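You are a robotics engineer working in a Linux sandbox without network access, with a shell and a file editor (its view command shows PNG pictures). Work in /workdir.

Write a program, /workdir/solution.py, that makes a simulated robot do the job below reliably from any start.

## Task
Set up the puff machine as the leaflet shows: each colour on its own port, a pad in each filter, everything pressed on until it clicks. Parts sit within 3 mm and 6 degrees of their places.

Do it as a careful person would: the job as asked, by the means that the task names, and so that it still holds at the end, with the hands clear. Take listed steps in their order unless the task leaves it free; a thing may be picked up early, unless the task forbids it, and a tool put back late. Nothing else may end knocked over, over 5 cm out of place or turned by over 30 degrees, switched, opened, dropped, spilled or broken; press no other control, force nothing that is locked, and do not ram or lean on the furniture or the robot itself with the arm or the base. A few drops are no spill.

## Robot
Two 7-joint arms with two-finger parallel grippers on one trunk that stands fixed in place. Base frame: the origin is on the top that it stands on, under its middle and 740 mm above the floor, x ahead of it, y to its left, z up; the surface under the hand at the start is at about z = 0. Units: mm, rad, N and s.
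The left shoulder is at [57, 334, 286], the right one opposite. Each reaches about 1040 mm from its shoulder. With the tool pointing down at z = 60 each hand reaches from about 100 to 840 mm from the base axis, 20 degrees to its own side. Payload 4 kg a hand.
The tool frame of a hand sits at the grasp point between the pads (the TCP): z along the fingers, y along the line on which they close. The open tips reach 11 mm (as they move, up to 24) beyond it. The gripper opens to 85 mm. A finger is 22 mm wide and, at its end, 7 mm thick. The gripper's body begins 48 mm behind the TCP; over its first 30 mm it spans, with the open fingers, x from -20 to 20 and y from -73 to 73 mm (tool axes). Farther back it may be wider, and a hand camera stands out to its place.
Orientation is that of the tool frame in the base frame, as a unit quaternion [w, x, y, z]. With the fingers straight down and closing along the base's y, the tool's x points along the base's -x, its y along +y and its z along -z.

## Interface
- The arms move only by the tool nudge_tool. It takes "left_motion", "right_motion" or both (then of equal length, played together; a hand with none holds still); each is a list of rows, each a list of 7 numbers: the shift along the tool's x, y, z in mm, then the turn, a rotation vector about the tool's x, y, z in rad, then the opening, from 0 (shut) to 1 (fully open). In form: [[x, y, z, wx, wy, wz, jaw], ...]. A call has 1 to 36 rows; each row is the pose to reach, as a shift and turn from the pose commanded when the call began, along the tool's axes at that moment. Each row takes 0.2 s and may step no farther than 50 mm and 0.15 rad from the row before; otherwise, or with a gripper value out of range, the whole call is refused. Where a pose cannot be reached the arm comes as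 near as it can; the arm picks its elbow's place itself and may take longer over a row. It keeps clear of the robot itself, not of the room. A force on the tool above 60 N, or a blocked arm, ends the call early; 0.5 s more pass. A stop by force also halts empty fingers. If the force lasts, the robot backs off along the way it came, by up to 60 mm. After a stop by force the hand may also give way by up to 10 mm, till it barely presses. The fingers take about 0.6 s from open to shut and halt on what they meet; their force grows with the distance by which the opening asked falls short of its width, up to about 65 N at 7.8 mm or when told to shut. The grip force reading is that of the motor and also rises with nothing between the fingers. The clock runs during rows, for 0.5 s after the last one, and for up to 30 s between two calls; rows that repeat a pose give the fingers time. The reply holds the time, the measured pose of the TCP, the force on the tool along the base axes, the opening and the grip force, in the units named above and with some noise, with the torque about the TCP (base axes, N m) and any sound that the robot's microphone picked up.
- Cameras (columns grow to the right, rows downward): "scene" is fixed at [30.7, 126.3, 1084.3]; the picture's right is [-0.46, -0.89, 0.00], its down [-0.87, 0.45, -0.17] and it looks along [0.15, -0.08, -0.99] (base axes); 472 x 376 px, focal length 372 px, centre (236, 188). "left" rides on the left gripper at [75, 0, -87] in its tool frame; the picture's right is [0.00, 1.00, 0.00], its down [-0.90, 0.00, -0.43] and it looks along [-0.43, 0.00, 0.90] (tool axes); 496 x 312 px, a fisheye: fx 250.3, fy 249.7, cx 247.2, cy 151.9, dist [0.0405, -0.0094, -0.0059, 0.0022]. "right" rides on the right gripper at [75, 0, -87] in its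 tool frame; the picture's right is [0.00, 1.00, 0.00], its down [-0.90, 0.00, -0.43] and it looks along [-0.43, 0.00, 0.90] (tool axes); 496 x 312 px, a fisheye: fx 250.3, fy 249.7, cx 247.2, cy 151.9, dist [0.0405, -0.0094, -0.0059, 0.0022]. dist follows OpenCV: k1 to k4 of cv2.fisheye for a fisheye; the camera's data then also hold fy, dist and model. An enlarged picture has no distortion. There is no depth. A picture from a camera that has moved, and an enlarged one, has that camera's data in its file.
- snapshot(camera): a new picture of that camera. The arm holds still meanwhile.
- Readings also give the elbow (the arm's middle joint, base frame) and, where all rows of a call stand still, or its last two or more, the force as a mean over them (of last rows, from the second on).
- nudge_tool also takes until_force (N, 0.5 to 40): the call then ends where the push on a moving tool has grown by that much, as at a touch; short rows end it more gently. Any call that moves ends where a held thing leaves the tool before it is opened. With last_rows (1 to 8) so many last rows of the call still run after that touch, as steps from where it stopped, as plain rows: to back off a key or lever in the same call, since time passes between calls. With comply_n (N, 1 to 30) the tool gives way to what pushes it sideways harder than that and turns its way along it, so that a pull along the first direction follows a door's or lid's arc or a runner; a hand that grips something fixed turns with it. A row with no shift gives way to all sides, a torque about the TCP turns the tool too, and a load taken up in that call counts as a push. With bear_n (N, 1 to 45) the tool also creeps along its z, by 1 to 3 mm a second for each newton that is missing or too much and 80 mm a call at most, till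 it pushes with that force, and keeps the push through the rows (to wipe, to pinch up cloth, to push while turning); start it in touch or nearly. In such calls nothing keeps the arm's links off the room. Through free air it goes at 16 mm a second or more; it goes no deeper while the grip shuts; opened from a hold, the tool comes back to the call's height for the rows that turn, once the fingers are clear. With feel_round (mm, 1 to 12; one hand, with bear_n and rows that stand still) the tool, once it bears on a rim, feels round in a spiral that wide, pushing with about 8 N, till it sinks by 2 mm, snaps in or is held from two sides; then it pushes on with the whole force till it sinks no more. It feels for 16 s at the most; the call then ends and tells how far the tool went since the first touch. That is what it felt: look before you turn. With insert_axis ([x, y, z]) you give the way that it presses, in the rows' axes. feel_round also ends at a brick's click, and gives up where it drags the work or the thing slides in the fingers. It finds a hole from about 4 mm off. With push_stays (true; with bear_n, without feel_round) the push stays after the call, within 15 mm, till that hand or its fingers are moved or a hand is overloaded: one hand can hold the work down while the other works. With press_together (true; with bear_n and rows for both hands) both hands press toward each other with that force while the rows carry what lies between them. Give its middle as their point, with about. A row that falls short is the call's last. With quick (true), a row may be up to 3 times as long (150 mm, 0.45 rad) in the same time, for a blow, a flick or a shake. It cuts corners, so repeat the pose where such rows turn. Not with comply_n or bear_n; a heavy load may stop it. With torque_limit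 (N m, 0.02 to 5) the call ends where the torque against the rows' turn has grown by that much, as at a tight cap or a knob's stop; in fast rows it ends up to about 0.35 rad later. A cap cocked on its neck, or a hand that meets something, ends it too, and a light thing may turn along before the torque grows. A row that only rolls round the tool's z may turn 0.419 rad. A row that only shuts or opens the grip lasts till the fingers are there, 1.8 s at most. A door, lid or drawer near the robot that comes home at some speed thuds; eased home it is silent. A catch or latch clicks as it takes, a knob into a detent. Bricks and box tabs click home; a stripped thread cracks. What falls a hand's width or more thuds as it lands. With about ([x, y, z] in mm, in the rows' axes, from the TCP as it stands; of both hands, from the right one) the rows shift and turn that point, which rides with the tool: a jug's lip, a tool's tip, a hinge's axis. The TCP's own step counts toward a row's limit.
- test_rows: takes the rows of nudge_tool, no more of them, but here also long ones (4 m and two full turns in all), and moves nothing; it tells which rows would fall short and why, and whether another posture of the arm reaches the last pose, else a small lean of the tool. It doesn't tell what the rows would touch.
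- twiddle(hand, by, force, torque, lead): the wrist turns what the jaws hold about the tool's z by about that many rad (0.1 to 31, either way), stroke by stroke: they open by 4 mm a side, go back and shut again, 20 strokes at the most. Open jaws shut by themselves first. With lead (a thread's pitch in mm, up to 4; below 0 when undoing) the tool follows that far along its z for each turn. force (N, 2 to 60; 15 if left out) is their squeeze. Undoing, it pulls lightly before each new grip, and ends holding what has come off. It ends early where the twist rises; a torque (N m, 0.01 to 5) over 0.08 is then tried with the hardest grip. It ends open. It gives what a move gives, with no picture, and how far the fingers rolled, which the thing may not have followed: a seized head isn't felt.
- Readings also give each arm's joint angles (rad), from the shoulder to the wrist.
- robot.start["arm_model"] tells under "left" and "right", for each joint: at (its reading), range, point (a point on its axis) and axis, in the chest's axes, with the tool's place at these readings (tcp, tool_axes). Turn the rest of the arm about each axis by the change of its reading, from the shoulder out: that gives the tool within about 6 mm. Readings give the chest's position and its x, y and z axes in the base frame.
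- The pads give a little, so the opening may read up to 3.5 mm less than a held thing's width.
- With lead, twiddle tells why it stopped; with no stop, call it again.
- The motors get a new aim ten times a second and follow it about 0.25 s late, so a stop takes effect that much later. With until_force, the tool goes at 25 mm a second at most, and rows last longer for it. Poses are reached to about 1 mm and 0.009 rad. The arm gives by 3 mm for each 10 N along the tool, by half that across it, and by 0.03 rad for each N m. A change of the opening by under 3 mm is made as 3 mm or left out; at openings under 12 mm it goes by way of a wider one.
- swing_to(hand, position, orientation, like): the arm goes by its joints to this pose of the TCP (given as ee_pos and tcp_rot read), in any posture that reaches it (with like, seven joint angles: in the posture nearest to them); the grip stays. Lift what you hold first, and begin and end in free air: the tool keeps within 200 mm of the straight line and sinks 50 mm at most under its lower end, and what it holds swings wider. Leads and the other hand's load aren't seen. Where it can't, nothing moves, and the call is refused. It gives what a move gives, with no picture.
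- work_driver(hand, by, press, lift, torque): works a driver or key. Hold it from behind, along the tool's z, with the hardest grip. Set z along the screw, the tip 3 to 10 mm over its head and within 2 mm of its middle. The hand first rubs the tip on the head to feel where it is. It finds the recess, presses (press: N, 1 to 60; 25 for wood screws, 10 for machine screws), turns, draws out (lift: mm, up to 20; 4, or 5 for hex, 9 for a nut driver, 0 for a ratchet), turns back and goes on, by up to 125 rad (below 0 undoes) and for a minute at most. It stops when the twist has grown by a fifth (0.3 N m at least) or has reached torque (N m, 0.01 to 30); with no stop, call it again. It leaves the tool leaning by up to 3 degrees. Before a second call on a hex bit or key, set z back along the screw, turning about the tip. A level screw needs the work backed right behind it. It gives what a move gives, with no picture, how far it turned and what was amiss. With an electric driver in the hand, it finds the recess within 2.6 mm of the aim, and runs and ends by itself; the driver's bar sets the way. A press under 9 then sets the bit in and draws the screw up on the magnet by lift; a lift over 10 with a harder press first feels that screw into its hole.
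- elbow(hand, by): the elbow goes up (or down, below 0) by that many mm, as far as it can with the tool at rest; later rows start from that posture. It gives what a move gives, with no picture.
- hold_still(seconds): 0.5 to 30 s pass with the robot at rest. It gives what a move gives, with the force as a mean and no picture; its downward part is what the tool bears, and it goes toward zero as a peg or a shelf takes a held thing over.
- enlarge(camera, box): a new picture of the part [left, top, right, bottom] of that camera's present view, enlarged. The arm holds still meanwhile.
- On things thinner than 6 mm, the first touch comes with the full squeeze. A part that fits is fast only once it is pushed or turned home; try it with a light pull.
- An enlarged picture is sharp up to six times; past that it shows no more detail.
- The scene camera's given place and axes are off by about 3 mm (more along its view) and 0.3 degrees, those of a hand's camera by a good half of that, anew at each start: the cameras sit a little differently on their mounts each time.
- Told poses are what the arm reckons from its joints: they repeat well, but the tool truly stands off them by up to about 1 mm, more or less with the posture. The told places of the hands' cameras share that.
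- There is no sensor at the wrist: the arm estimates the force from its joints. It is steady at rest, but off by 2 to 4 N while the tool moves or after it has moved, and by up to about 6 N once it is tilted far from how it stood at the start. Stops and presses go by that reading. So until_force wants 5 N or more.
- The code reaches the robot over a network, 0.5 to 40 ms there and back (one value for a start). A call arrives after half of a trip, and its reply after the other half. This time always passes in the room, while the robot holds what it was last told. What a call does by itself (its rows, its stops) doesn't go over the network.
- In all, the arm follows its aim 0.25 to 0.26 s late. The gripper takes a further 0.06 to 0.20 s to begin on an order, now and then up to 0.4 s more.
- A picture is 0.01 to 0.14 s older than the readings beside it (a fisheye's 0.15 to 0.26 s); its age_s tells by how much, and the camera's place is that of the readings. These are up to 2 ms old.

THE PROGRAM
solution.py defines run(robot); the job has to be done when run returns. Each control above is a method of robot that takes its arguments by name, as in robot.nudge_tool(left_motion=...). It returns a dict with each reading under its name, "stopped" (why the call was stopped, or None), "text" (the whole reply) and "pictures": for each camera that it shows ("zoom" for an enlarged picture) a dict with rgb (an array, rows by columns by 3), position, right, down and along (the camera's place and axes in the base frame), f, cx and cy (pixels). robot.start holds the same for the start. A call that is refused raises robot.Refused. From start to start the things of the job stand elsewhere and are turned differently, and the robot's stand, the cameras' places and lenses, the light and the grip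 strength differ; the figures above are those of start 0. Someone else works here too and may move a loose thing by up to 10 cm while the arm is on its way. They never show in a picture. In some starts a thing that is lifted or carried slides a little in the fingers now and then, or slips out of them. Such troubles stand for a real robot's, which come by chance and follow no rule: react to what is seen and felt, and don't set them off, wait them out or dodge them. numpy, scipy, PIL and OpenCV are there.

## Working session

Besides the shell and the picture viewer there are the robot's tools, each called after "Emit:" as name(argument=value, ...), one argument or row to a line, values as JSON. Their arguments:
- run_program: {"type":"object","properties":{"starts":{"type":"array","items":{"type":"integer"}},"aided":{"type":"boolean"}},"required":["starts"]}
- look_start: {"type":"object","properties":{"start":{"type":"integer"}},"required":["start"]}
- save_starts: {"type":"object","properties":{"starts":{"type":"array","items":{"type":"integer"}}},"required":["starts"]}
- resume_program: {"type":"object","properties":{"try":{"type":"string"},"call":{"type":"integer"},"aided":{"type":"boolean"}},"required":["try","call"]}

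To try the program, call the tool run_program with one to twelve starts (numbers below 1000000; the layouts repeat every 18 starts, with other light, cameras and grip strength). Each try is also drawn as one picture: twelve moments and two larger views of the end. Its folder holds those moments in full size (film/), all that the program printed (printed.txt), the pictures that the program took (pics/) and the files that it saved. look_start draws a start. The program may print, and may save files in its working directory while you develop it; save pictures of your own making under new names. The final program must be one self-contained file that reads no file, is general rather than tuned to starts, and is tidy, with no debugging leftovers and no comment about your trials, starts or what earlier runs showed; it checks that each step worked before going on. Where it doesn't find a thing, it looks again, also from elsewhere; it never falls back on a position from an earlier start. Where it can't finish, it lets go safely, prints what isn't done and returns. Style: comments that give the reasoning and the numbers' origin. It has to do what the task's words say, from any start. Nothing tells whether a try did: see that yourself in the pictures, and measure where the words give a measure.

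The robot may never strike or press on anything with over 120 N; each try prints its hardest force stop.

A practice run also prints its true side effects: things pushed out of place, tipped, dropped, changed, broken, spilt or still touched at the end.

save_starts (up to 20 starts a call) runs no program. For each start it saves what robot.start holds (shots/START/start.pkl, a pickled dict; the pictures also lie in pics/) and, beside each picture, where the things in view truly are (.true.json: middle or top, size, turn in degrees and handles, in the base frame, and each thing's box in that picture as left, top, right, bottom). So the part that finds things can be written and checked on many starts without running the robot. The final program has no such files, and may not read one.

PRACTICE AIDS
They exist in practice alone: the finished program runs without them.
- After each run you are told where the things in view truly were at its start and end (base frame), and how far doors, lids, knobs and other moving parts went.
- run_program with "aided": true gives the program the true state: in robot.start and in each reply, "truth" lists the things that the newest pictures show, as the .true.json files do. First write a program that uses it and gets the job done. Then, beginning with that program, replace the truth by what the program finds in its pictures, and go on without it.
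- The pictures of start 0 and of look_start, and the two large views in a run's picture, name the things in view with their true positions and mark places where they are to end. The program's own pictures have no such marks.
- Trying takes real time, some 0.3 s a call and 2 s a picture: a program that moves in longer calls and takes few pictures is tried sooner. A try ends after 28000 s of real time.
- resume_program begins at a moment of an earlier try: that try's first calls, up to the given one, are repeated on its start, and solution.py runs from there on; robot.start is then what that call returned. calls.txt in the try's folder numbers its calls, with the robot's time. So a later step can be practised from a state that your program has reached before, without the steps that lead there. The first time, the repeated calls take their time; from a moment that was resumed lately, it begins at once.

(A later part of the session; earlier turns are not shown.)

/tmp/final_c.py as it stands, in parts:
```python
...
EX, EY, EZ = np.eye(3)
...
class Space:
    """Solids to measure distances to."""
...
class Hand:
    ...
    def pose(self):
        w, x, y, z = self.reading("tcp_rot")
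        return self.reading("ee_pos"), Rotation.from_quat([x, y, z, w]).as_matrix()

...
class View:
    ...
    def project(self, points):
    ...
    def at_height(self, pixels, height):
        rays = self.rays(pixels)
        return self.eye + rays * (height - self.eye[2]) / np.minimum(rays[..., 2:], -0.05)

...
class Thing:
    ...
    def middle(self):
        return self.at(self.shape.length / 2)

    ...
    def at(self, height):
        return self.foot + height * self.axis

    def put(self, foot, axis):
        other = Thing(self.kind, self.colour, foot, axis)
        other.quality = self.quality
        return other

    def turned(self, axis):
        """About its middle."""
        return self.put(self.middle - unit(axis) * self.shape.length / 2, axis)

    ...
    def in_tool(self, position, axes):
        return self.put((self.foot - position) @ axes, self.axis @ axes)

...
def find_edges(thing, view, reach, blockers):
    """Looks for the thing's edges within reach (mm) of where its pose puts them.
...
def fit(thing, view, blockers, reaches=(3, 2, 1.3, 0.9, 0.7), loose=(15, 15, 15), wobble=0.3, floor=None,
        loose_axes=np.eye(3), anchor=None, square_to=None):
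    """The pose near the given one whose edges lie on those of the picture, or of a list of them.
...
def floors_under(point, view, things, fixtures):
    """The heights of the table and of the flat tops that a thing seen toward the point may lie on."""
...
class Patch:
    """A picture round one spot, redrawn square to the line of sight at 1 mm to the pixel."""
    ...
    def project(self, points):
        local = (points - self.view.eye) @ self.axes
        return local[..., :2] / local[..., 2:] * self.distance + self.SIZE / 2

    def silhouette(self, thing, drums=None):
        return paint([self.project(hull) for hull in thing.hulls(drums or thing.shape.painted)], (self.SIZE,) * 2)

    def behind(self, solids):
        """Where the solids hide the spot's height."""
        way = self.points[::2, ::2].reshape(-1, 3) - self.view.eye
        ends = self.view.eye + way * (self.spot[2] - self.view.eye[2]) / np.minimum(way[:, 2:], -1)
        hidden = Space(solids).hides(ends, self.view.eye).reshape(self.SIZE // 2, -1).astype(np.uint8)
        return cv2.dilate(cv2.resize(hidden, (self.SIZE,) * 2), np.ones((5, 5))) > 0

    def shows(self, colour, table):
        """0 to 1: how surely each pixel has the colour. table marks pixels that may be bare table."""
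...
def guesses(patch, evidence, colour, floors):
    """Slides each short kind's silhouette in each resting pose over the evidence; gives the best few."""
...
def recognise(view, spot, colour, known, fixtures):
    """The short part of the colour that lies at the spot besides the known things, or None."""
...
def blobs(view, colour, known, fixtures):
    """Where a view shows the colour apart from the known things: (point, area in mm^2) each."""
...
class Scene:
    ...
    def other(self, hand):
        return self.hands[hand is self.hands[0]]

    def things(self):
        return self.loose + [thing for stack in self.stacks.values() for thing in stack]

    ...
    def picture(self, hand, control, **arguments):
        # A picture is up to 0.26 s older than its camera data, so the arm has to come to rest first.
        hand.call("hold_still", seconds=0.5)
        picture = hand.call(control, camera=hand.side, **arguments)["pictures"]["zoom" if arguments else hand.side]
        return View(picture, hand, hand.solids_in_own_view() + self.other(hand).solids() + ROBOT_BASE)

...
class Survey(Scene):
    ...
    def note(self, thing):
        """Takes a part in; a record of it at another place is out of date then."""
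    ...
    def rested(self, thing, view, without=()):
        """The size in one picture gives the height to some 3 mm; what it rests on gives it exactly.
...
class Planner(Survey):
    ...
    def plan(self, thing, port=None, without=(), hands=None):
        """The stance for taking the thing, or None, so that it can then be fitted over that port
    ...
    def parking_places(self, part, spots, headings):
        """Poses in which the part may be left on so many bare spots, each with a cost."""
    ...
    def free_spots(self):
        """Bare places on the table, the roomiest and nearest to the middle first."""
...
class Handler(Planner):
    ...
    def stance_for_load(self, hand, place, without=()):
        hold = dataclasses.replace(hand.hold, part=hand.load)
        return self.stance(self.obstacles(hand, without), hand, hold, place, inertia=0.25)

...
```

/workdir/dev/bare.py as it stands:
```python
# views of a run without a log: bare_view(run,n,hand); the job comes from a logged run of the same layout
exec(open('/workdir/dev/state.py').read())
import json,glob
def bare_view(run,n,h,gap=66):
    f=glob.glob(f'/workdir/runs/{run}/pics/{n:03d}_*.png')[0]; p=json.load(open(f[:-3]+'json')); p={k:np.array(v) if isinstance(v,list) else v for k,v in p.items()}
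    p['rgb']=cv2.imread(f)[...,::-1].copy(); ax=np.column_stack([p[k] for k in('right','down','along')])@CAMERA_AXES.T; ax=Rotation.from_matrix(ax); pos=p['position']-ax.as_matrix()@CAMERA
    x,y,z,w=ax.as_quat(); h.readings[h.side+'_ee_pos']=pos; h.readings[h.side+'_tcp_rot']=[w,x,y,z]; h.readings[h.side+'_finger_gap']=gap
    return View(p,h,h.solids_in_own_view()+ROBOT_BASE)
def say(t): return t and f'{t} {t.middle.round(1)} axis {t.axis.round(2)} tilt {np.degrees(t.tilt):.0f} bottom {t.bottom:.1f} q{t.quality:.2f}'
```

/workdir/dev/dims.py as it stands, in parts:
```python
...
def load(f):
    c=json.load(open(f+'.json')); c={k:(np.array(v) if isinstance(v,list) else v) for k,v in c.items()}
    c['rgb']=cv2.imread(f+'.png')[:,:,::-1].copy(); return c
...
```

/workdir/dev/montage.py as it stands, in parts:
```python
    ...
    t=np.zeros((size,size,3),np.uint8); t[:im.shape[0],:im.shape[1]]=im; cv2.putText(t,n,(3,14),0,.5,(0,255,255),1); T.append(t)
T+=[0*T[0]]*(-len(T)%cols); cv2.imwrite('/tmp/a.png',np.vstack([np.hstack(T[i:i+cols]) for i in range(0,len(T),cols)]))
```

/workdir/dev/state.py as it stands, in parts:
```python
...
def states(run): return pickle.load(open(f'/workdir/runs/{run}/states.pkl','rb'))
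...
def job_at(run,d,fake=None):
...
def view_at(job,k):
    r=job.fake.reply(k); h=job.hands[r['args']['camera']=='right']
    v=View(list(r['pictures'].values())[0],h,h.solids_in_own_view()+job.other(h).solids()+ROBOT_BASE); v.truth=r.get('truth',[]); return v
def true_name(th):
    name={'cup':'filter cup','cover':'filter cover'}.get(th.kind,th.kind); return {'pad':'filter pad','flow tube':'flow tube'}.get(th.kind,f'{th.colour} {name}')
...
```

```bash
cd /workdir; cat > /tmp/c2.py <<'E'
exec(open('/workdir/dev/bare.py').read())
run='021_start4'; R='029_start7042'
S=states(run)
for d in S:
    if d['name']=='attempt': print(d['k'],d['args'],len(d['loose']))
d=[d for d in S if d['name']=='attempt' and d['args']==['seal','red']][0]; job=job_at(run,d)
for t in job.things(): print(say(t))
for f in job.fixtures: print(f.kind,np.round(f.place,2),f.size)
for n in (322,339,342):
    h=job.hands[0]; v=bare_view(R,n,h); print(n,h.pose[0].round(1),h.pose[1].round(2).tolist(),v.eye.round())
E
python /tmp/c2.py
```

```text
127 ['cup', 'red'] 11
140 ['cup', 'red'] 10
178 ['cup', 'green'] 10
192 ['cup', 'green'] 9
228 ['pad', 'red'] 9
248 ['pad', 'green'] 8
262 ['pad', 'green'] 7
289 ['cover', 'red'] 7
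305 ['cover', 'red'] 6
342 ['cover', 'green'] 6
358 ['cover', 'green'] 5
395 ['cover', 'green'] 6
421 ['cover', 'green'] 6
466 ['seal', 'red'] 5
482 ['seal', 'red'] 4
525 ['seal', 'green'] 4
539 ['seal', 'green'] 3
581 ['e-cigarette', 'red'] 3
593 ['e-cigarette', 'red'] 2
628 ['e-cigarette', 'green'] 2
642 ['e-cigarette', 'green'] 1
672 ['flow tube', 'white'] 1
684 ['flow tube', 'white'] 0
green e-cigarette [329.1 411.5  56. ] axis [0. 0. 1.] tilt 0 bottom 4.0 q0.63
red e-cigarette [ 481.1 -102.4   56. ] axis [-0.  0.  1.] tilt 0 bottom 4.0 q0.78
flow tube [ 497.  -144.6   58. ] axis [-0.01  0.    1.  ] tilt 0 bottom 12.0 q0.80
green seal [ 345.3 -362.1    9.4] axis [ 0.2  -0.98  0.  ] tilt 90 bottom -0.0 q0.88
red seal [ 325.6 -175.5    9.7] axis [0.7  0.71 0.  ] tilt 90 bottom 0.3 q0.89
red port [314.2  92.3  49. ] axis [0. 0. 1.] tilt 0 bottom 42.0 q0.00
red cup [314.2  92.3  58.8] axis [0. 0. 1.] tilt 0 bottom 44.3 q0.00
pad [314.2  92.3  75. ] axis [0. 0. 1.] tilt 0 bottom 68.0 q0.00
red cover [314.2  92.3  82.8] axis [0. 0. 1.] tilt 0 bottom 68.3 q0.00
green port [314.  178.2  49. ] axis [0. 0. 1.] tilt 0 bottom 42.0 q0.00
green cup [314.  178.2  58.8] axis [0. 0. 1.] tilt 0 bottom 44.3 q0.00
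pad [314.  178.2  75. ] axis [0. 0. 1.] tilt 0 bottom 68.0 q0.00
green cover [314.  178.2  82.8] axis [0. 0. 1.] tilt 0 bottom 68.3 q0.00
white port [314.3  16.4  49. ] axis [0. 0. 1.] tilt 0 bottom 42.0 q0.00
machine [314.18  97.28   1.57] [116.41  45.    42.  ]
leaflet [558.    82.     4.76] [105.  26.  24.]
block [340.   369.5    1.81] [105.  26.  24.]
block [465.   -61.     1.93] [105.  26.  24.]
322 [198.6 366.6 109.9] [[-0.25, 0.92, -0.3], [0.59, 0.39, 0.71], [0.77, -0.0, -0.64]] [203. 350. 224.]
339 [388.2 341.  188.8] [[0.8, -0.6, -0.0], [-0.6, -0.8, 0.0], [-0.0, -0.0, -1.0]] [451. 297. 275.]
342 [354.8 422.  187.8] [[0.12, 0.99, 0.0], [0.99, -0.12, 0.0], [0.0, 0.0, -1.0]] [361. 498. 274.]
```

```bash
cd /workdir; cat > /tmp/c2.py <<'E'
exec(open('/workdir/dev/bare.py').read())
run='021_start4'; R='029_start7042'
S=states(run)
d=[d for d in S if d['name']=='attempt' and d['args']==['seal','red']][0]; job=job_at(run,d)
job.loose=[t for t in job.loose if str(t)!='red seal']
h=job.hands[0]; h.camera_error=np.zeros(6); h.colour_cast=np.ones(3)
v=bare_view(R,322,h,41); spot=v.at_height(v.size*np.array([.5,.42]),10)
t=recognise(v,spot,'red',job.things(),job.fixtures); print(say(t)); t=job.rested(t,v); print(say(t)); job.note(t)
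print('fit',job.plan(t,'red'))
s=job.plan(t,None,hands=[h]); print(s.cost,s.position,s.axes.round(2),say(s.hold.part),s.hold)
print(job.free_spots())
for dz in (0,-1,-2,1,2):
    part=t.in_tool(s.position+dz*EZ,s.axes); part=part.turned(part.axis*(1,0,1)+s.hold.part.axis*(0,9,0)); part.foot[1]-=part.middle[1]
    h.load=part; h.hold=s.hold
    if t in job.loose: job.loose.remove(t)
    O=[job.stance_for_load(h,p) for _,p in job.parking_places(part,3,8)]; print(dz,sum(o is not None for o in O),len(O))
h.load=None
for n,px in ((339,(.53,.53)),(342,(.5,.58))):
    v=bare_view(R,n,h); spot=v.at_height(v.size*np.array(px),14)
    print(n,[(p.round(),round(a)) for p,a in blobs(v,'red',job.things(),job.fixtures)],floors_under(spot,v,job.things(),job.fixtures))
    t=recognise(v,spot,'red',job.things(),job.fixtures); print(say(t)); t and print(say(job.rested(t,v)))
E
python /tmp/c2.py; cat src/h_scene.py | sed -n 1,140p
```

```text
red seal [195.2 376.4   6.3] axis [ 0.93  0.38 -0.01] tilt 91 bottom -3.3 q0.92
red seal [195.4 376.    9.4] axis [ 0.93  0.38 -0.  ] tilt 90 bottom -0.0 q0.86
fit Stance(cost=np.float64(14.141271659399717), hand=<__main__.Hand object at 0x7fc22667bd90>, hold=Hold(part=<__main__.Thing object at 0x7fc224b7ced0>, width=19, opening=14, gap=16.5, cost=np.float64(3.5411166805903647), fitting=True), position=array([205.62, 374.34,  29.65]), axes=array([[ 0.93,  0.37, -0.1 ],
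       [ 0.38, -0.89,  0.24],
       [-0.  , -0.26, -0.97]]), opening=35)
8.13912261101388 [199.   367.29  27.34] [[ 0.27 -0.93 -0.27]
 [-0.65 -0.38  0.65]
 [-0.71  0.   -0.71]] red seal [ 6.   0.  19.3] axis [-0. -1. -0.] tilt 90 bottom 9.9 q0.00 Hold(part=<__main__.Thing object at 0x7fc224b7dfd0>, width=np.float64(25.0), opening=np.float64(19.0), gap=np.float64(22.5), cost=5.184210526315789, fitting=False)
[array([ 325, -175,    0]), array([ 250, -175,    0]), array([ 175, -125,    0]), array([ 475, -300,    0]), array([ 250, -250,    0]), array([ 575, -275,    0]), array([ 375, -225,    0]), array([ 650, -275,    0])]
0 24 96
-1 24 96
-2 24 96
1 53 96
2 58 96
339 [(array([339., 371.,  14.]), 501)] {0.0, 24.0}
None
342 [(array([347., 356.,  14.]), 562)] {0.0, 24.0}
None


# ---------------------------------------------------------------- getting about without touching

def spare(clearance, least, ample):
    """A cost: infinite below the least clearance, 1 there, 0 from the ample one on."""
    return np.inf if clearance < least else max((ample - clearance) / (ample - least), 0) ** 2


class Scene:
    """What is known to stand where, and the two hands moving and looking among it."""

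    def __init__(self, robot):
        readings = dict(robot.start)
        self.hands = [Hand(robot, readings, side) for side in ("left", "right")]
        self.fixtures, self.loose = [], []
        self.stacks = {}            # by colour: the port and what is fitted on it
        self.failed_stances = []    # others are preferred from then on
        self.failed_pushes = []     # where the fingertips got stuck
        self.suspects = set()       # the ports at which something went wrong
        self.last_seen = {}         # by kind and colour: where a part went missing
        # Walls aren't mapped; a rectangle square to the table is known to be free of them. At
        # first it holds the hands, the arms' columns, the way back of the mast and the work's place.
        self.indoors = np.array([hand.pose[0] for hand in self.hands] + [385 * EY, -385 * EY, -160 * EX, 520 * EX])
        self.table_axes = np.eye(3)[:, :2]
        self.rests = {hand: self.rest_angles(hand, 0.0) for hand in self.hands}

    def other(self, hand):
        return self.hands[hand is self.hands[0]]

    def things(self):
        return self.loose + [thing for stack in self.stacks.values() for thing in stack]

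    def solids(self, without=()):
        return [solid for item in self.fixtures + self.things() if item not in without for solid in item.solids()]

    def obstacles(self, hand, without=()):
        """What this hand has to keep clear of while the other rests."""
        other = self.other(hand)
        return Space(ROBOT_BASE + self.solids(without) + other.solids(self.rests[other]))

    def outdoors(self, points, radius=0.0):
        """How far balls round the points stand out of the rectangle known to be free of walls."""
        known, points = self.indoors @ self.table_axes, points @ self.table_axes
        return np.maximum(np.maximum(known.min(axis=0) - points, points - known.max(axis=0)).max(axis=-1) + radius, 0)

    def arm_room(self, space, hand, angles):
        """The room round the arm's links (some 52 mm thick from their axes) and their way out of doors."""
        elbow, wrist, position, axes = hand.forward(angles)
        arm = np.vstack([np.linspace(position - 200 * axes[:, 2], wrist, 4), np.linspace(wrist, elbow, 8)[1:],
                         np.linspace(elbow, hand.shoulder, 9)[1:5]])
        return min(space.distance(arm, 110).min(), arm[:, 2].min()) - 52, self.outdoors(arm, 52).max()

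    def clearances(self, space, hand, angles, gap):
        """Room round fingers, gripper body and arm; the fingers' height; the way out of doors."""
        position, axes = hand.forward(angles)[2:]
        fingers, body = (position + points @ axes.T for points in gripper_skin(round(gap)))
        arm, outdoors = self.arm_room(space, hand, angles)
        return (space.distance(fingers, 30).min(), min(space.distance(body, 40).min(), body[:, 2].min()),
                arm, fingers[:, 2].min(), max(self.outdoors(body).max(), outdoors))

    def crowding(self, space, hand, angles, gap, tight=True):
        """The cost of a posture's nearness to things. Only gripping may come tight."""
        fingers, body, arm, height, outdoors = self.clearances(space, hand, angles, gap)
        if height < (0.5 if tight else 30) or (outdoors > 10 and not tight):
            return np.inf
        return (4 * spare(fingers, *((0.8, 6) if tight else (18, 30)))
                + 3 * spare(body, *((3.5, 18) if tight else (18, 40))) + 2 * spare(arm, 5, 45) + (outdoors / 6) ** 2)

    def rest_angles(self, hand, outward):
        """Drawn in and high, turned outward by so much, the camera toward the middle."""
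        heading = outward * hand.outward
        position = hand.shoulder * (1, 1, 0) + 215 * level(heading) + 400 * EZ
        return hand.joints(position, about_z(heading + hand.outward * np.pi / 2) @ DOWN)[0]

    def choose_rests(self):
        """As far outward as is known to be free of walls."""
        for hand in self.hands:
            for outward in (1.2, 0.9, 0.6, 0.3, 0.0):
                angles = self.rest_angles(hand, outward)
                if self.clearances(Space(ROBOT_BASE), hand, angles, FULL_GAP)[4] == 0 or outward == 0:
                    self.rests[hand] = angles
                    break

    def rest(self, hand):
        position, axes = hand.forward(self.rests[hand])[2:]
        if np.linalg.norm(hand.pose[0] - position) > 15:
            self.travel(hand, position, axes, make_room=False)

    def route(self, space, hand, position, axes):
        """The lowest way to a pose that has room, as lists of joint angles between its corners."""
        ends = [hand.pose, (position, axes)]
        first, last = (hand.joints(*pose)[0] for pose in ends)
        load = skin(hand.load.solids(), 12) if hand.load else None

        def room(angles):
            fingers, body, arm, height, outdoors = self.clearances(space, hand, angles, hand.gap)
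            if load is not None:
                _, _, tcp, tool = hand.forward(angles)
                points = tcp + load @ tool.T
                fingers, height = min(fingers, space.distance(points, 30).min()), min(height, points[:, 2].min())
            return min(fingers, body, arm + 10, height), outdoors

        def raised(pose, height):
            for rise in np.linspace(max(height - pose[0][2], 0), 0, 6):
                angles, cost = hand.joints(pose[0] + rise * EZ, pose[1])
                if cost < np.inf:
                    break
            return angles

        def ways():
            """Straight, then ever higher, then by way of upright poses; the roll is done early or late."""
            for rise in (0, 50, 100, 160, 230):
                yield [raised(pose, min(min(ends[0][0][2], position[2]) + rise, 400)) for pose in ends]
            grid = [hand.shoulder * (1, 1, 0) + radius * level(-inward * hand.outward) + height * EZ
                    for inward in (0, 0.4, 0.8, 1.2) for radius in (270, 400, 540) for height in (200, 300, 400)]
            grid.sort(key=lambda via: sum(np.linalg.norm(via - pose[0]) for pose in ends))
            for via, rise, roll in itertools.product(grid, (0, 80), ((first[6] + last[6]) / 2, first[6], last[6])):
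                angles, cost = hand.joints(via, about_z(np.arctan2(*(via - hand.shoulder)[1::-1]) + np.pi / 2) @ DOWN)
                if cost < np.inf:
                    before, after = (raised(pose, min(pose[0][2] + rise, via[2])) for pose in ends)
                    yield [before, np.r_[angles[:6], roll], after]

        (room_first, out_first), (room_last, out_last) = room(first), room(last)
        wanted, allowed = min(20, room_first - 1, room_last - 1), max(out_first, out_last, 5)
        needed, best = min(4, wanted), None
        for number, corners in enumerate(ways()):
            if best and needed > (wanted if number < 5 else min(wanted, 12)):      # a detour has to be worth it
                break
            corners = [first, *corners, last]
            legs = [hand.arc(a, b) for a, b in zip(corners, corners[1:]) if np.abs(a - b).max() > 1e-3] or [[last]]
            path = np.vstack([first] + legs)
            samples, least = np.vstack([path[1:], (path[1:] + path[:-1]) / 2]), wanted
            for k in np.argsort(np.arange(len(samples)) % 5, kind="stable"):       # coarse first
                clear, outdoors = room(samples[k])
                least = min(least, clear, wanted - 2 * (outdoors - allowed))
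                if least < needed:
                    break
            else:
                needed, best = least + 1, legs
```

```bash
cd /workdir; cat > /tmp/c3.py <<'E'
exec(open('/workdir/dev/bare.py').read())
run='021_start4'; R='029_start7042'
S=states(run)
d=[d for d in S if d['name']=='attempt' and d['args']==['seal','red']][0]; job=job_at(run,d)
job.loose=[t for t in job.loose if str(t)!='red seal']
h=job.hands[0]; h.camera_error=np.zeros(6); h.colour_cast=np.ones(3)
V=[]
for n in (339,342):
    v=bare_view(R,n,h); V.append(v); spot=blobs(v,'red',job.things(),job.fixtures)[0][0]
    known,fixtures=job.things(),job.fixtures
    patch = Patch(v, spot)
    solids = v.robot_solids + [solid for other in known + fixtures for solid in other.solids()]
    floors = floors_under(spot, v, known, fixtures)
    hidden = patch.behind(solids)
    shown = patch.shows('red', patch.framed & ~hidden)
    evidence = np.where(hidden | ~patch.framed, shown, 2.5 * shown - 1.5).astype(np.float32)
    blockers = Space(solids)
    print(n,'hidden share',hidden[100:140,100:140].mean())
    for g in guesses(patch,evidence,'red',floors):
        f=fit(g,v,blockers,loose=(15,15,6)); print('  ',say(g),'->',say(f), round(evidence[patch.silhouette(f)>0].sum()))
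E
python /tmp/c3.py; grep -n BLOCK src/f_fixtures.py | head -3
```

```text
339 hidden share 1.0
   red cup [350.3 363.6  39.4] axis [-0.38 -0.43  0.82] tilt 35 bottom 24.0 q0.00 -> red cup [350.6 363.4  41.3] axis [-0.26 -0.36  0.9 ] tilt 26 bottom 26.0 q0.12 512
   red cup [353.6 353.9  44.1] axis [-0.29 -0.06 -0.96] tilt 163 bottom 24.0 q0.00 -> red cup [352.5 354.2  41.2] axis [-0.34 -0.11 -0.93] tilt 159 bottom 20.0 q0.21 512
   red cover [342.4 358.5  21.5] axis [ 0.27 -0.12  0.96] tilt 17 bottom -0.0 q0.00 -> red cover [343.6 359.   21.1] axis [ 0.18 -0.12  0.98] tilt 13 bottom 1.2 q0.19 512
   red cover [331.6 382.4  26.9] axis [-0.57  0.    0.82] tilt 35 bottom 0.0 q0.00 -> red cover [331.4 380.9  27.5] axis [-0.57 -0.13  0.81] tilt 36 bottom 0.4 q0.04 512
   red cover [353.7 366.7  41.5] axis [ 0.53  0.   -0.85] tilt 148 bottom 24.0 q0.00 -> red cover [351.9 366.   41.4] axis [ 0.54  0.08 -0.84] tilt 147 bottom 23.9 q0.14 512
   red cup [337.3 379.9  15.4] axis [ 0.27 -0.12  0.96] tilt 17 bottom 0.0 q0.00 -> red cup [335.9 379.5  17.5] axis [ 0.5  -0.14  0.85] tilt 31 bottom 2.4 q0.06 512
   red cup [337.7 384.5  15.4] axis [ 0.46 -0.34  0.82] tilt 35 bottom -0.0 q0.00 -> red cup [341.  383.7  15.8] axis [ 0.26 -0.19  0.95] tilt 19 bottom 0.3 q0.13 501
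   red cup [340.3 374.   20.1] axis [ 0.2  -0.22 -0.96] tilt 163 bottom -0.0 q0.00 -> red cup [338.1 374.   20.2] axis [ 0.16 -0.25 -0.95] tilt 163 bottom -0.0 q0.12 512
   red cup [352.4 349.2  39.4] axis [0.29 0.   0.96] tilt 17 bottom 24.0 q0.00 -> red cup [351.4 347.5  38.6] axis [0.32 0.23 0.92] tilt 23 bottom 23.2 q0.07 506
   red cup [346.5 370.6  39.4] axis [ 0.46 -0.34  0.82] tilt 35 bottom 24.0 q0.00 -> red cup [349.6 372.   40. ] axis [ 0.14 -0.42  0.9 ] tilt 26 bottom 24.7 q0.20 500
   red cup [349.  350.6  44.1] axis [ 0.24  0.17 -0.96] tilt 163 bottom 24.0 q0.00 -> red cup [350.7 347.1  44. ] axis [ 0.23  0.03 -0.97] tilt 166 bottom 24.8 q0.11 506
   red cover [333.4 382.5  21.5] axis [-0.29 -0.06  0.96] tilt 17 bottom -0.0 q0.00 -> red cover [333.4 382.5  21.5] axis [-0.29 -0.06  0.96] tilt 17 bottom -0.0 q0.00 512
   red cover [346.3 367.5  17.5] axis [ 0.52 -0.11 -0.85] tilt 148 bottom 0.0 q0.00 -> red cover [342.9 364.8  17.9] axis [ 0.41 -0.13 -0.9 ] tilt 155 bottom 0.6 q0.06 512
   red cup [339.1 376.1  20.1] axis [-0.29  0.   -0.96] tilt 163 bottom -0.0 q0.00 -> red cup [337.9 375.   20.1] axis [-0.35  0.04 -0.94] tilt 159 bottom -1.0 q0.18 512
   red cup [350.3 363.6  39.4] axis [-0.29  0.06  0.96] tilt 17 bottom 24.0 q0.00 -> red cup [348.9 364.1  38. ] axis [-0.22  0.08  0.97] tilt 14 bottom 22.6 q0.12 512
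   red cup [358.7 358.8  49. ] axis [-0.98  0.21  0.  ] tilt 90 bottom 24.0 q0.00 -> red cup [360.5 358.8  49.1] axis [-0.98  0.05 -0.18] tilt 100 bottom 23.0 q0.07 512
   red cup [348.4 361.6  38.5] axis [ 0.  0. -1.] tilt 180 bottom 24.0 q0.00 -> red cup [347.6 361.4  39.1] axis [ 0.01  0.16 -0.99] tilt 171 bottom 21.4 q0.18 512
   red cover [343.9 369.2  26.9] axis [0.46 0.34 0.82] tilt 35 bottom 0.0 q0.00 -> red cover [346.  366.2  28.7] axis [0.32 0.44 0.84] tilt 33 bottom 2.4 q0.22 507
342 hidden share 1.0
   red cup [342.  360.5  15.4] axis [0.27 0.12 0.96] tilt 17 bottom 0.0 q0.00 -> red cup [345.2 364.4  20.5] axis [ 0.1  -0.03  0.99] tilt 6 bottom 5.5 q0.09 570
   red cover [339.8 365.1  21.5] axis [-0.03 -0.29  0.96] tilt 17 bottom -0.0 q0.00 -> red cover [343.9 365.9  20. ] axis [-0.08 -0.35  0.93] tilt 21 bottom -2.9 q0.30 513
   red cup [339.3 362.6  14.5] axis [0. 0. 1.] tilt 0 bottom 0.0 q0.00 -> red cup [338.6 363.   15.5] axis [ 0.15 -0.09  0.98] tilt 10 bottom 0.3 q0.17 570
   red cup [341.2 353.8  15.4] axis [ 0.56 -0.12  0.82] tilt 35 bottom -0.0 q0.00 -> red cup [344.9 353.4  17.1] axis [ 0.33 -0.04  0.94] tilt 19 bottom 1.7 q0.16 570
   red cup [344.3 375.6  38.5] axis [0. 0. 1.] tilt 0 bottom 24.0 q0.00 -> red cup [345.  374.2  39.3] axis [-0.05  0.07  1.  ] tilt 5 bottom 24.4 q0.15 565
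   red cup [348.8 360.   39.4] axis [-0.29 -0.06  0.96] tilt 17 bottom 24.0 q0.00 -> red cup [349.6 363.   40.7] axis [-0.31 -0.09  0.95] tilt 19 bottom 25.3 q0.16 562
   red cup [341.4 379.4  48.9] axis [0.31 0.95 0.  ] tilt 90 bottom 24.0 q0.00 -> red cup [341.6 378.9  47.9] axis [0.28 0.96 0.03] tilt 88 bottom 22.9 q0.24 570
   red cover [341.  374.2  26.9] axis [-0.06  0.57  0.82] tilt 35 bottom 0.0 q0.00 -> red cover [340.9 376.   26.1] axis [-0.12  0.53  0.84] tilt 33 bottom -0.2 q0.21 568
   red cover [337.3 367.2  26.9] axis [-0.56  0.12  0.82] tilt 35 bottom 0.0 q0.00 -> red cover [335.7 367.8  27.4] axis [-0.44  0.12  0.89] tilt 27 bottom 2.6 q0.11 544
   red cover [336.  364.8  26.2] axis [-0.5  -0.87  0.  ] tilt 90 bottom 0.0 q0.00 -> red cover [335.3 366.7  25.5] axis [-0.53 -0.84 -0.05] tilt 93 bottom -0.7 q0.20 569
   red cover [342.1 369.4  17.5] axis [ 0.53  0.   -0.85] tilt 148 bottom 0.0 q0.00 -> red cover [340.3 368.9  17.7] axis [ 0.46 -0.02 -0.89] tilt 153 bottom 0.2 q0.16 569
   red cover [342.6 383.4  41.5] axis [ 0.52  0.11 -0.85] tilt 148 bottom 24.0 q0.00 -> red cover [342.1 384.3  40.5] axis [ 0.5   0.11 -0.86] tilt 149 bottom 23.0 q0.08 568
   red cup [345.6 348.7  15.4] axis [-0.06  0.57  0.82] tilt 35 bottom -0.0 q0.00 -> red cup [346.1 348.6  14.5] axis [-0.25  0.49  0.83] tilt 33 bottom -0.5 q0.06 570
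   red cup [342.9 350.5  20.1] axis [-0.15 -0.25 -0.96] tilt 163 bottom -0.0 q0.00 -> red cup [346.  351.6  20.2] axis [-0.11 -0.26 -0.96] tilt 164 bottom 0.3 q0.21 570
   red cup [343.1 373.2  39.4] axis [ 0.27 -0.12  0.96] tilt 17 bottom 24.0 q0.00 -> red cup [344.5 374.2  38.3] axis [ 0.2  -0.23  0.95] tilt 17 bottom 22.9 q0.17 568
   red cup [344.6 371.   39.4] axis [-0.38 -0.43  0.82] tilt 35 bottom 24.0 q0.00 -> red cup [347.5 367.1  40. ] axis [-0.53 -0.32  0.78] tilt 38 bottom 23.5 q0.16 570
   red cup [341.4 379.9  44.1] axis [ 0.29  0.   -0.96] tilt 163 bottom 24.0 q0.00 -> red cup [341.7 383.   44.6] axis [ 0.35  0.03 -0.93] tilt 159 bottom 23.5 q0.14 570
   red cup [344.3 375.6  44.1] axis [-0.24  0.17 -0.96] tilt 163 bottom 24.0 q0.00 -> red cup [345.3 373.2  36.8] axis [-0.23  0.22 -0.95] tilt 161 bottom 16.2 q0.24 564
6:BLOCK = np.array([105, 26, 24])
7:BLOCK_HOLES = (-90, -70, -45, 0, 45, 70, 90)    # four of these, by which way round it lies
19:        self.size = (MACHINE if kind == "machine" else BLOCK).astype(float)
```

```bash
cd /workdir; nproc; cat > /tmp/c4.py <<'E'
import pickle,glob
O=sum((pickle.load(open(f,'rb')) for f in glob.glob('/tmp/flips*.pkl')),[])
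for o in sorted(O,key=lambda o:o[5]-o[8])[:22]: print([round(x,2) if isinstance(x,float) else x for x in map(lambda x:float(x) if hasattr(x,'dtype') else x,o)])
print([ (o[0],o[1],o[2],o[3]) for o in O if o[3] and o[3]>100])
E
python /tmp/c4.py
```

```text
2
['025_start16', 317, 'seal', 0, 180.0, 0.58, 101, 0.0, 0.73, 122, 138.57]
['021_start9', 246, 'cover', 180, 180.0, 0.66, 177, 0.49, 0.75, 215, 140.29]
['023_start12', 339, 'cover', 180, 180.0, 0.71, 175, 0.65, 0.7, 217, 140.43]
['025_start16', 299, 'seal', 90, 90.0, 0.89, 109, 90.0, 0.83, 67, 72.61]
['022_start16', 337, 'seal', 90, 90.0, 0.9, 109, 90.0, 0.82, 69, 72.77]
['020_start1', 121, 'cup', 0, 0.0, 0.74, 228, 178.76, 0.65, 137, 29.1]
['023_start16', 440, 'seal', 90, 90.0, 0.9, 110, 90.0, 0.81, 69, 72.46]
['025_start908', 158, 'cup', 0, 0.0, 0.79, 242, 175.55, 0.7, 157, 37.6]
['020_start1', 395, 'seal', 90, 90.01, 0.8, 124, 156.8, 0.71, 89, 41.47]
['022_start10', 302, 'seal', 90, 89.99, 0.82, 130, 175.21, 0.73, 98, 47.93]
['025_start12', 124, 'cup', 0, 0.0, 0.76, 229, 179.19, 0.66, 138, 29.26]
['023_start9', 405, 'seal', 90, 90.0, 0.88, 109, 90.0, 0.78, 67, 72.69]
['022_start12', 357, 'seal', 90, 89.99, 0.77, 130, 111.59, 0.67, 80, 48.09]
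['023_start9', 128, 'cup', 0, 0.0, 0.77, 229, 178.38, 0.67, 137, 29.45]
['022_start9', 160, 'cup', 0, 0.0, 0.78, 241, 175.29, 0.68, 163, 38.71]
['022_start9', 129, 'cup', 0, 0.0, 0.77, 228, 178.47, 0.67, 138, 29.25]
['021_start0', 128, 'cup', 0, 3.24, 0.83, 244, 175.98, 0.72, 164, 41.4]
['021_start4', 131, 'cup', 0, 2.91, 0.83, 243, 175.93, 0.72, 161, 40.49]
['022_start11', 381, 'seal', 90, 90.0, 0.87, 108, 90.0, 0.76, 71, 72.64]
['022_start14', 309, 'seal', 90, 89.98, 0.75, 129, 110.43, 0.63, 80, 47.04]
['020_start8', 161, 'cup', 0, 0.0, 0.87, 241, 176.38, 0.75, 166, 37.58]
['025_start908', 368, 'seal', 90, 72.15, 0.66, 121, 89.99, 0.54, 85, 63.23]
[('021_start4', 381, 'cover', 180), ('021_start4', 406, 'cover', 180), ('021_start9', 246, 'cover', 180), ('023_start12', 339, 'cover', 180), ('021_start7', 160, 'cup', 180)]
```

```bash
cd /workdir; cat > /tmp/c5.py <<'E'
exec(open('/workdir/dev/bare.py').read())
def flipped(t):
    r,lo,hi=max(t.shape.drums); return t.put(t.at(lo+hi),-t.axis)
T=[]
for run,k in (('021_start9',246),('023_start12',339),('021_start4',381),('021_start7',160)):
    d=[d for d in states(run) if d['name']=='measure' and d['k']==k][0]
    job=job_at(run,d); v=view_at(job,d['k']-1); th=min(job.loose,key=lambda t:np.linalg.norm(t.foot-d['args'][0][2]))
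    b=Space(v.robot_solids+job.solids([th]))
    seen=job.rested(fit(th,v,b,(4,3,2,1.3,.9,.7),loose=(8,8,3)),v,[th]); f=job.rested(fit(flipped(seen),v,b,(4,3,2,1.3,.9,.7),loose=(8,8,3)),v,[th])
    row=[]
    print(run,say(seen),'|',say(f),[ (t['centre'],t['tilt']) for t in v.truth if t['name']==true_name(th)])
    for t in (None,seen,f):
        im=cv2.resize(v.picture['rgb'][...,::-1],None,fx=1.6,fy=1.6,interpolation=cv2.INTER_CUBIC)
        if t:
            p,a,s,su,o=find_edges(t,v,.7,b)
            for q,x,y in zip(v.project(p)*1.6,s,su): cv2.circle(im,tuple(q.astype(int)),2,(0,255,255) if y>.5 and abs(x)<.45 else (255,0,0),-1)
        c=(v.project(seen.middle)*1.6).astype(int); im=cv2.copyMakeBorder(im,200,200,200,200,0); row.append(im[c[1]:c[1]+400,c[0]:c[0]+400])
    T.append(np.vstack(row))
cv2.imwrite('/tmp/a.png',cv2.resize(np.hstack(T),None,fx=.85,fy=.85,interpolation=cv2.INTER_AREA))
E
python /tmp/c5.py
```

```text
021_start9 red cover [298.7 252.2  14.5] axis [-0.  0. -1.] tilt 180 bottom -0.0 q0.66 | red cover [298.  253.5  25.1] axis [-0.   -0.01  1.  ] tilt 0 bottom 10.4 q0.75 [([298.0, 253.0, 15.0], 180)]
023_start12 green cover [ 263.2 -405.9   14.5] axis [-0.  0. -1.] tilt 180 bottom -0.0 q0.71 | green cover [ 263.1 -405.7   26.1] axis [ 0.   -0.01  1.  ] tilt 1 bottom 11.3 q0.70 [([263.0, -407.0, 15.0], 180)]
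021_start4 green cover [  6.2 114.   15.2] axis [-0.05 -0.05 -1.  ] tilt 176 bottom -0.0 q0.75 | green cover [  4.  112.   14.5] axis [0. 0. 1.] tilt 0 bottom 0.0 q0.39 [([6.0, 114.0, 15.0], 180)]
021_start7 red cup [94.6 38.8 14.5] axis [ 0. -0. -1.] tilt 180 bottom -0.0 q0.79 | red cup [107.4  33.   14.5] axis [ 0. -0.  1.] tilt 0 bottom 0.0 q0.35 [([93.0, 38.0, 15.0], 180)]
```

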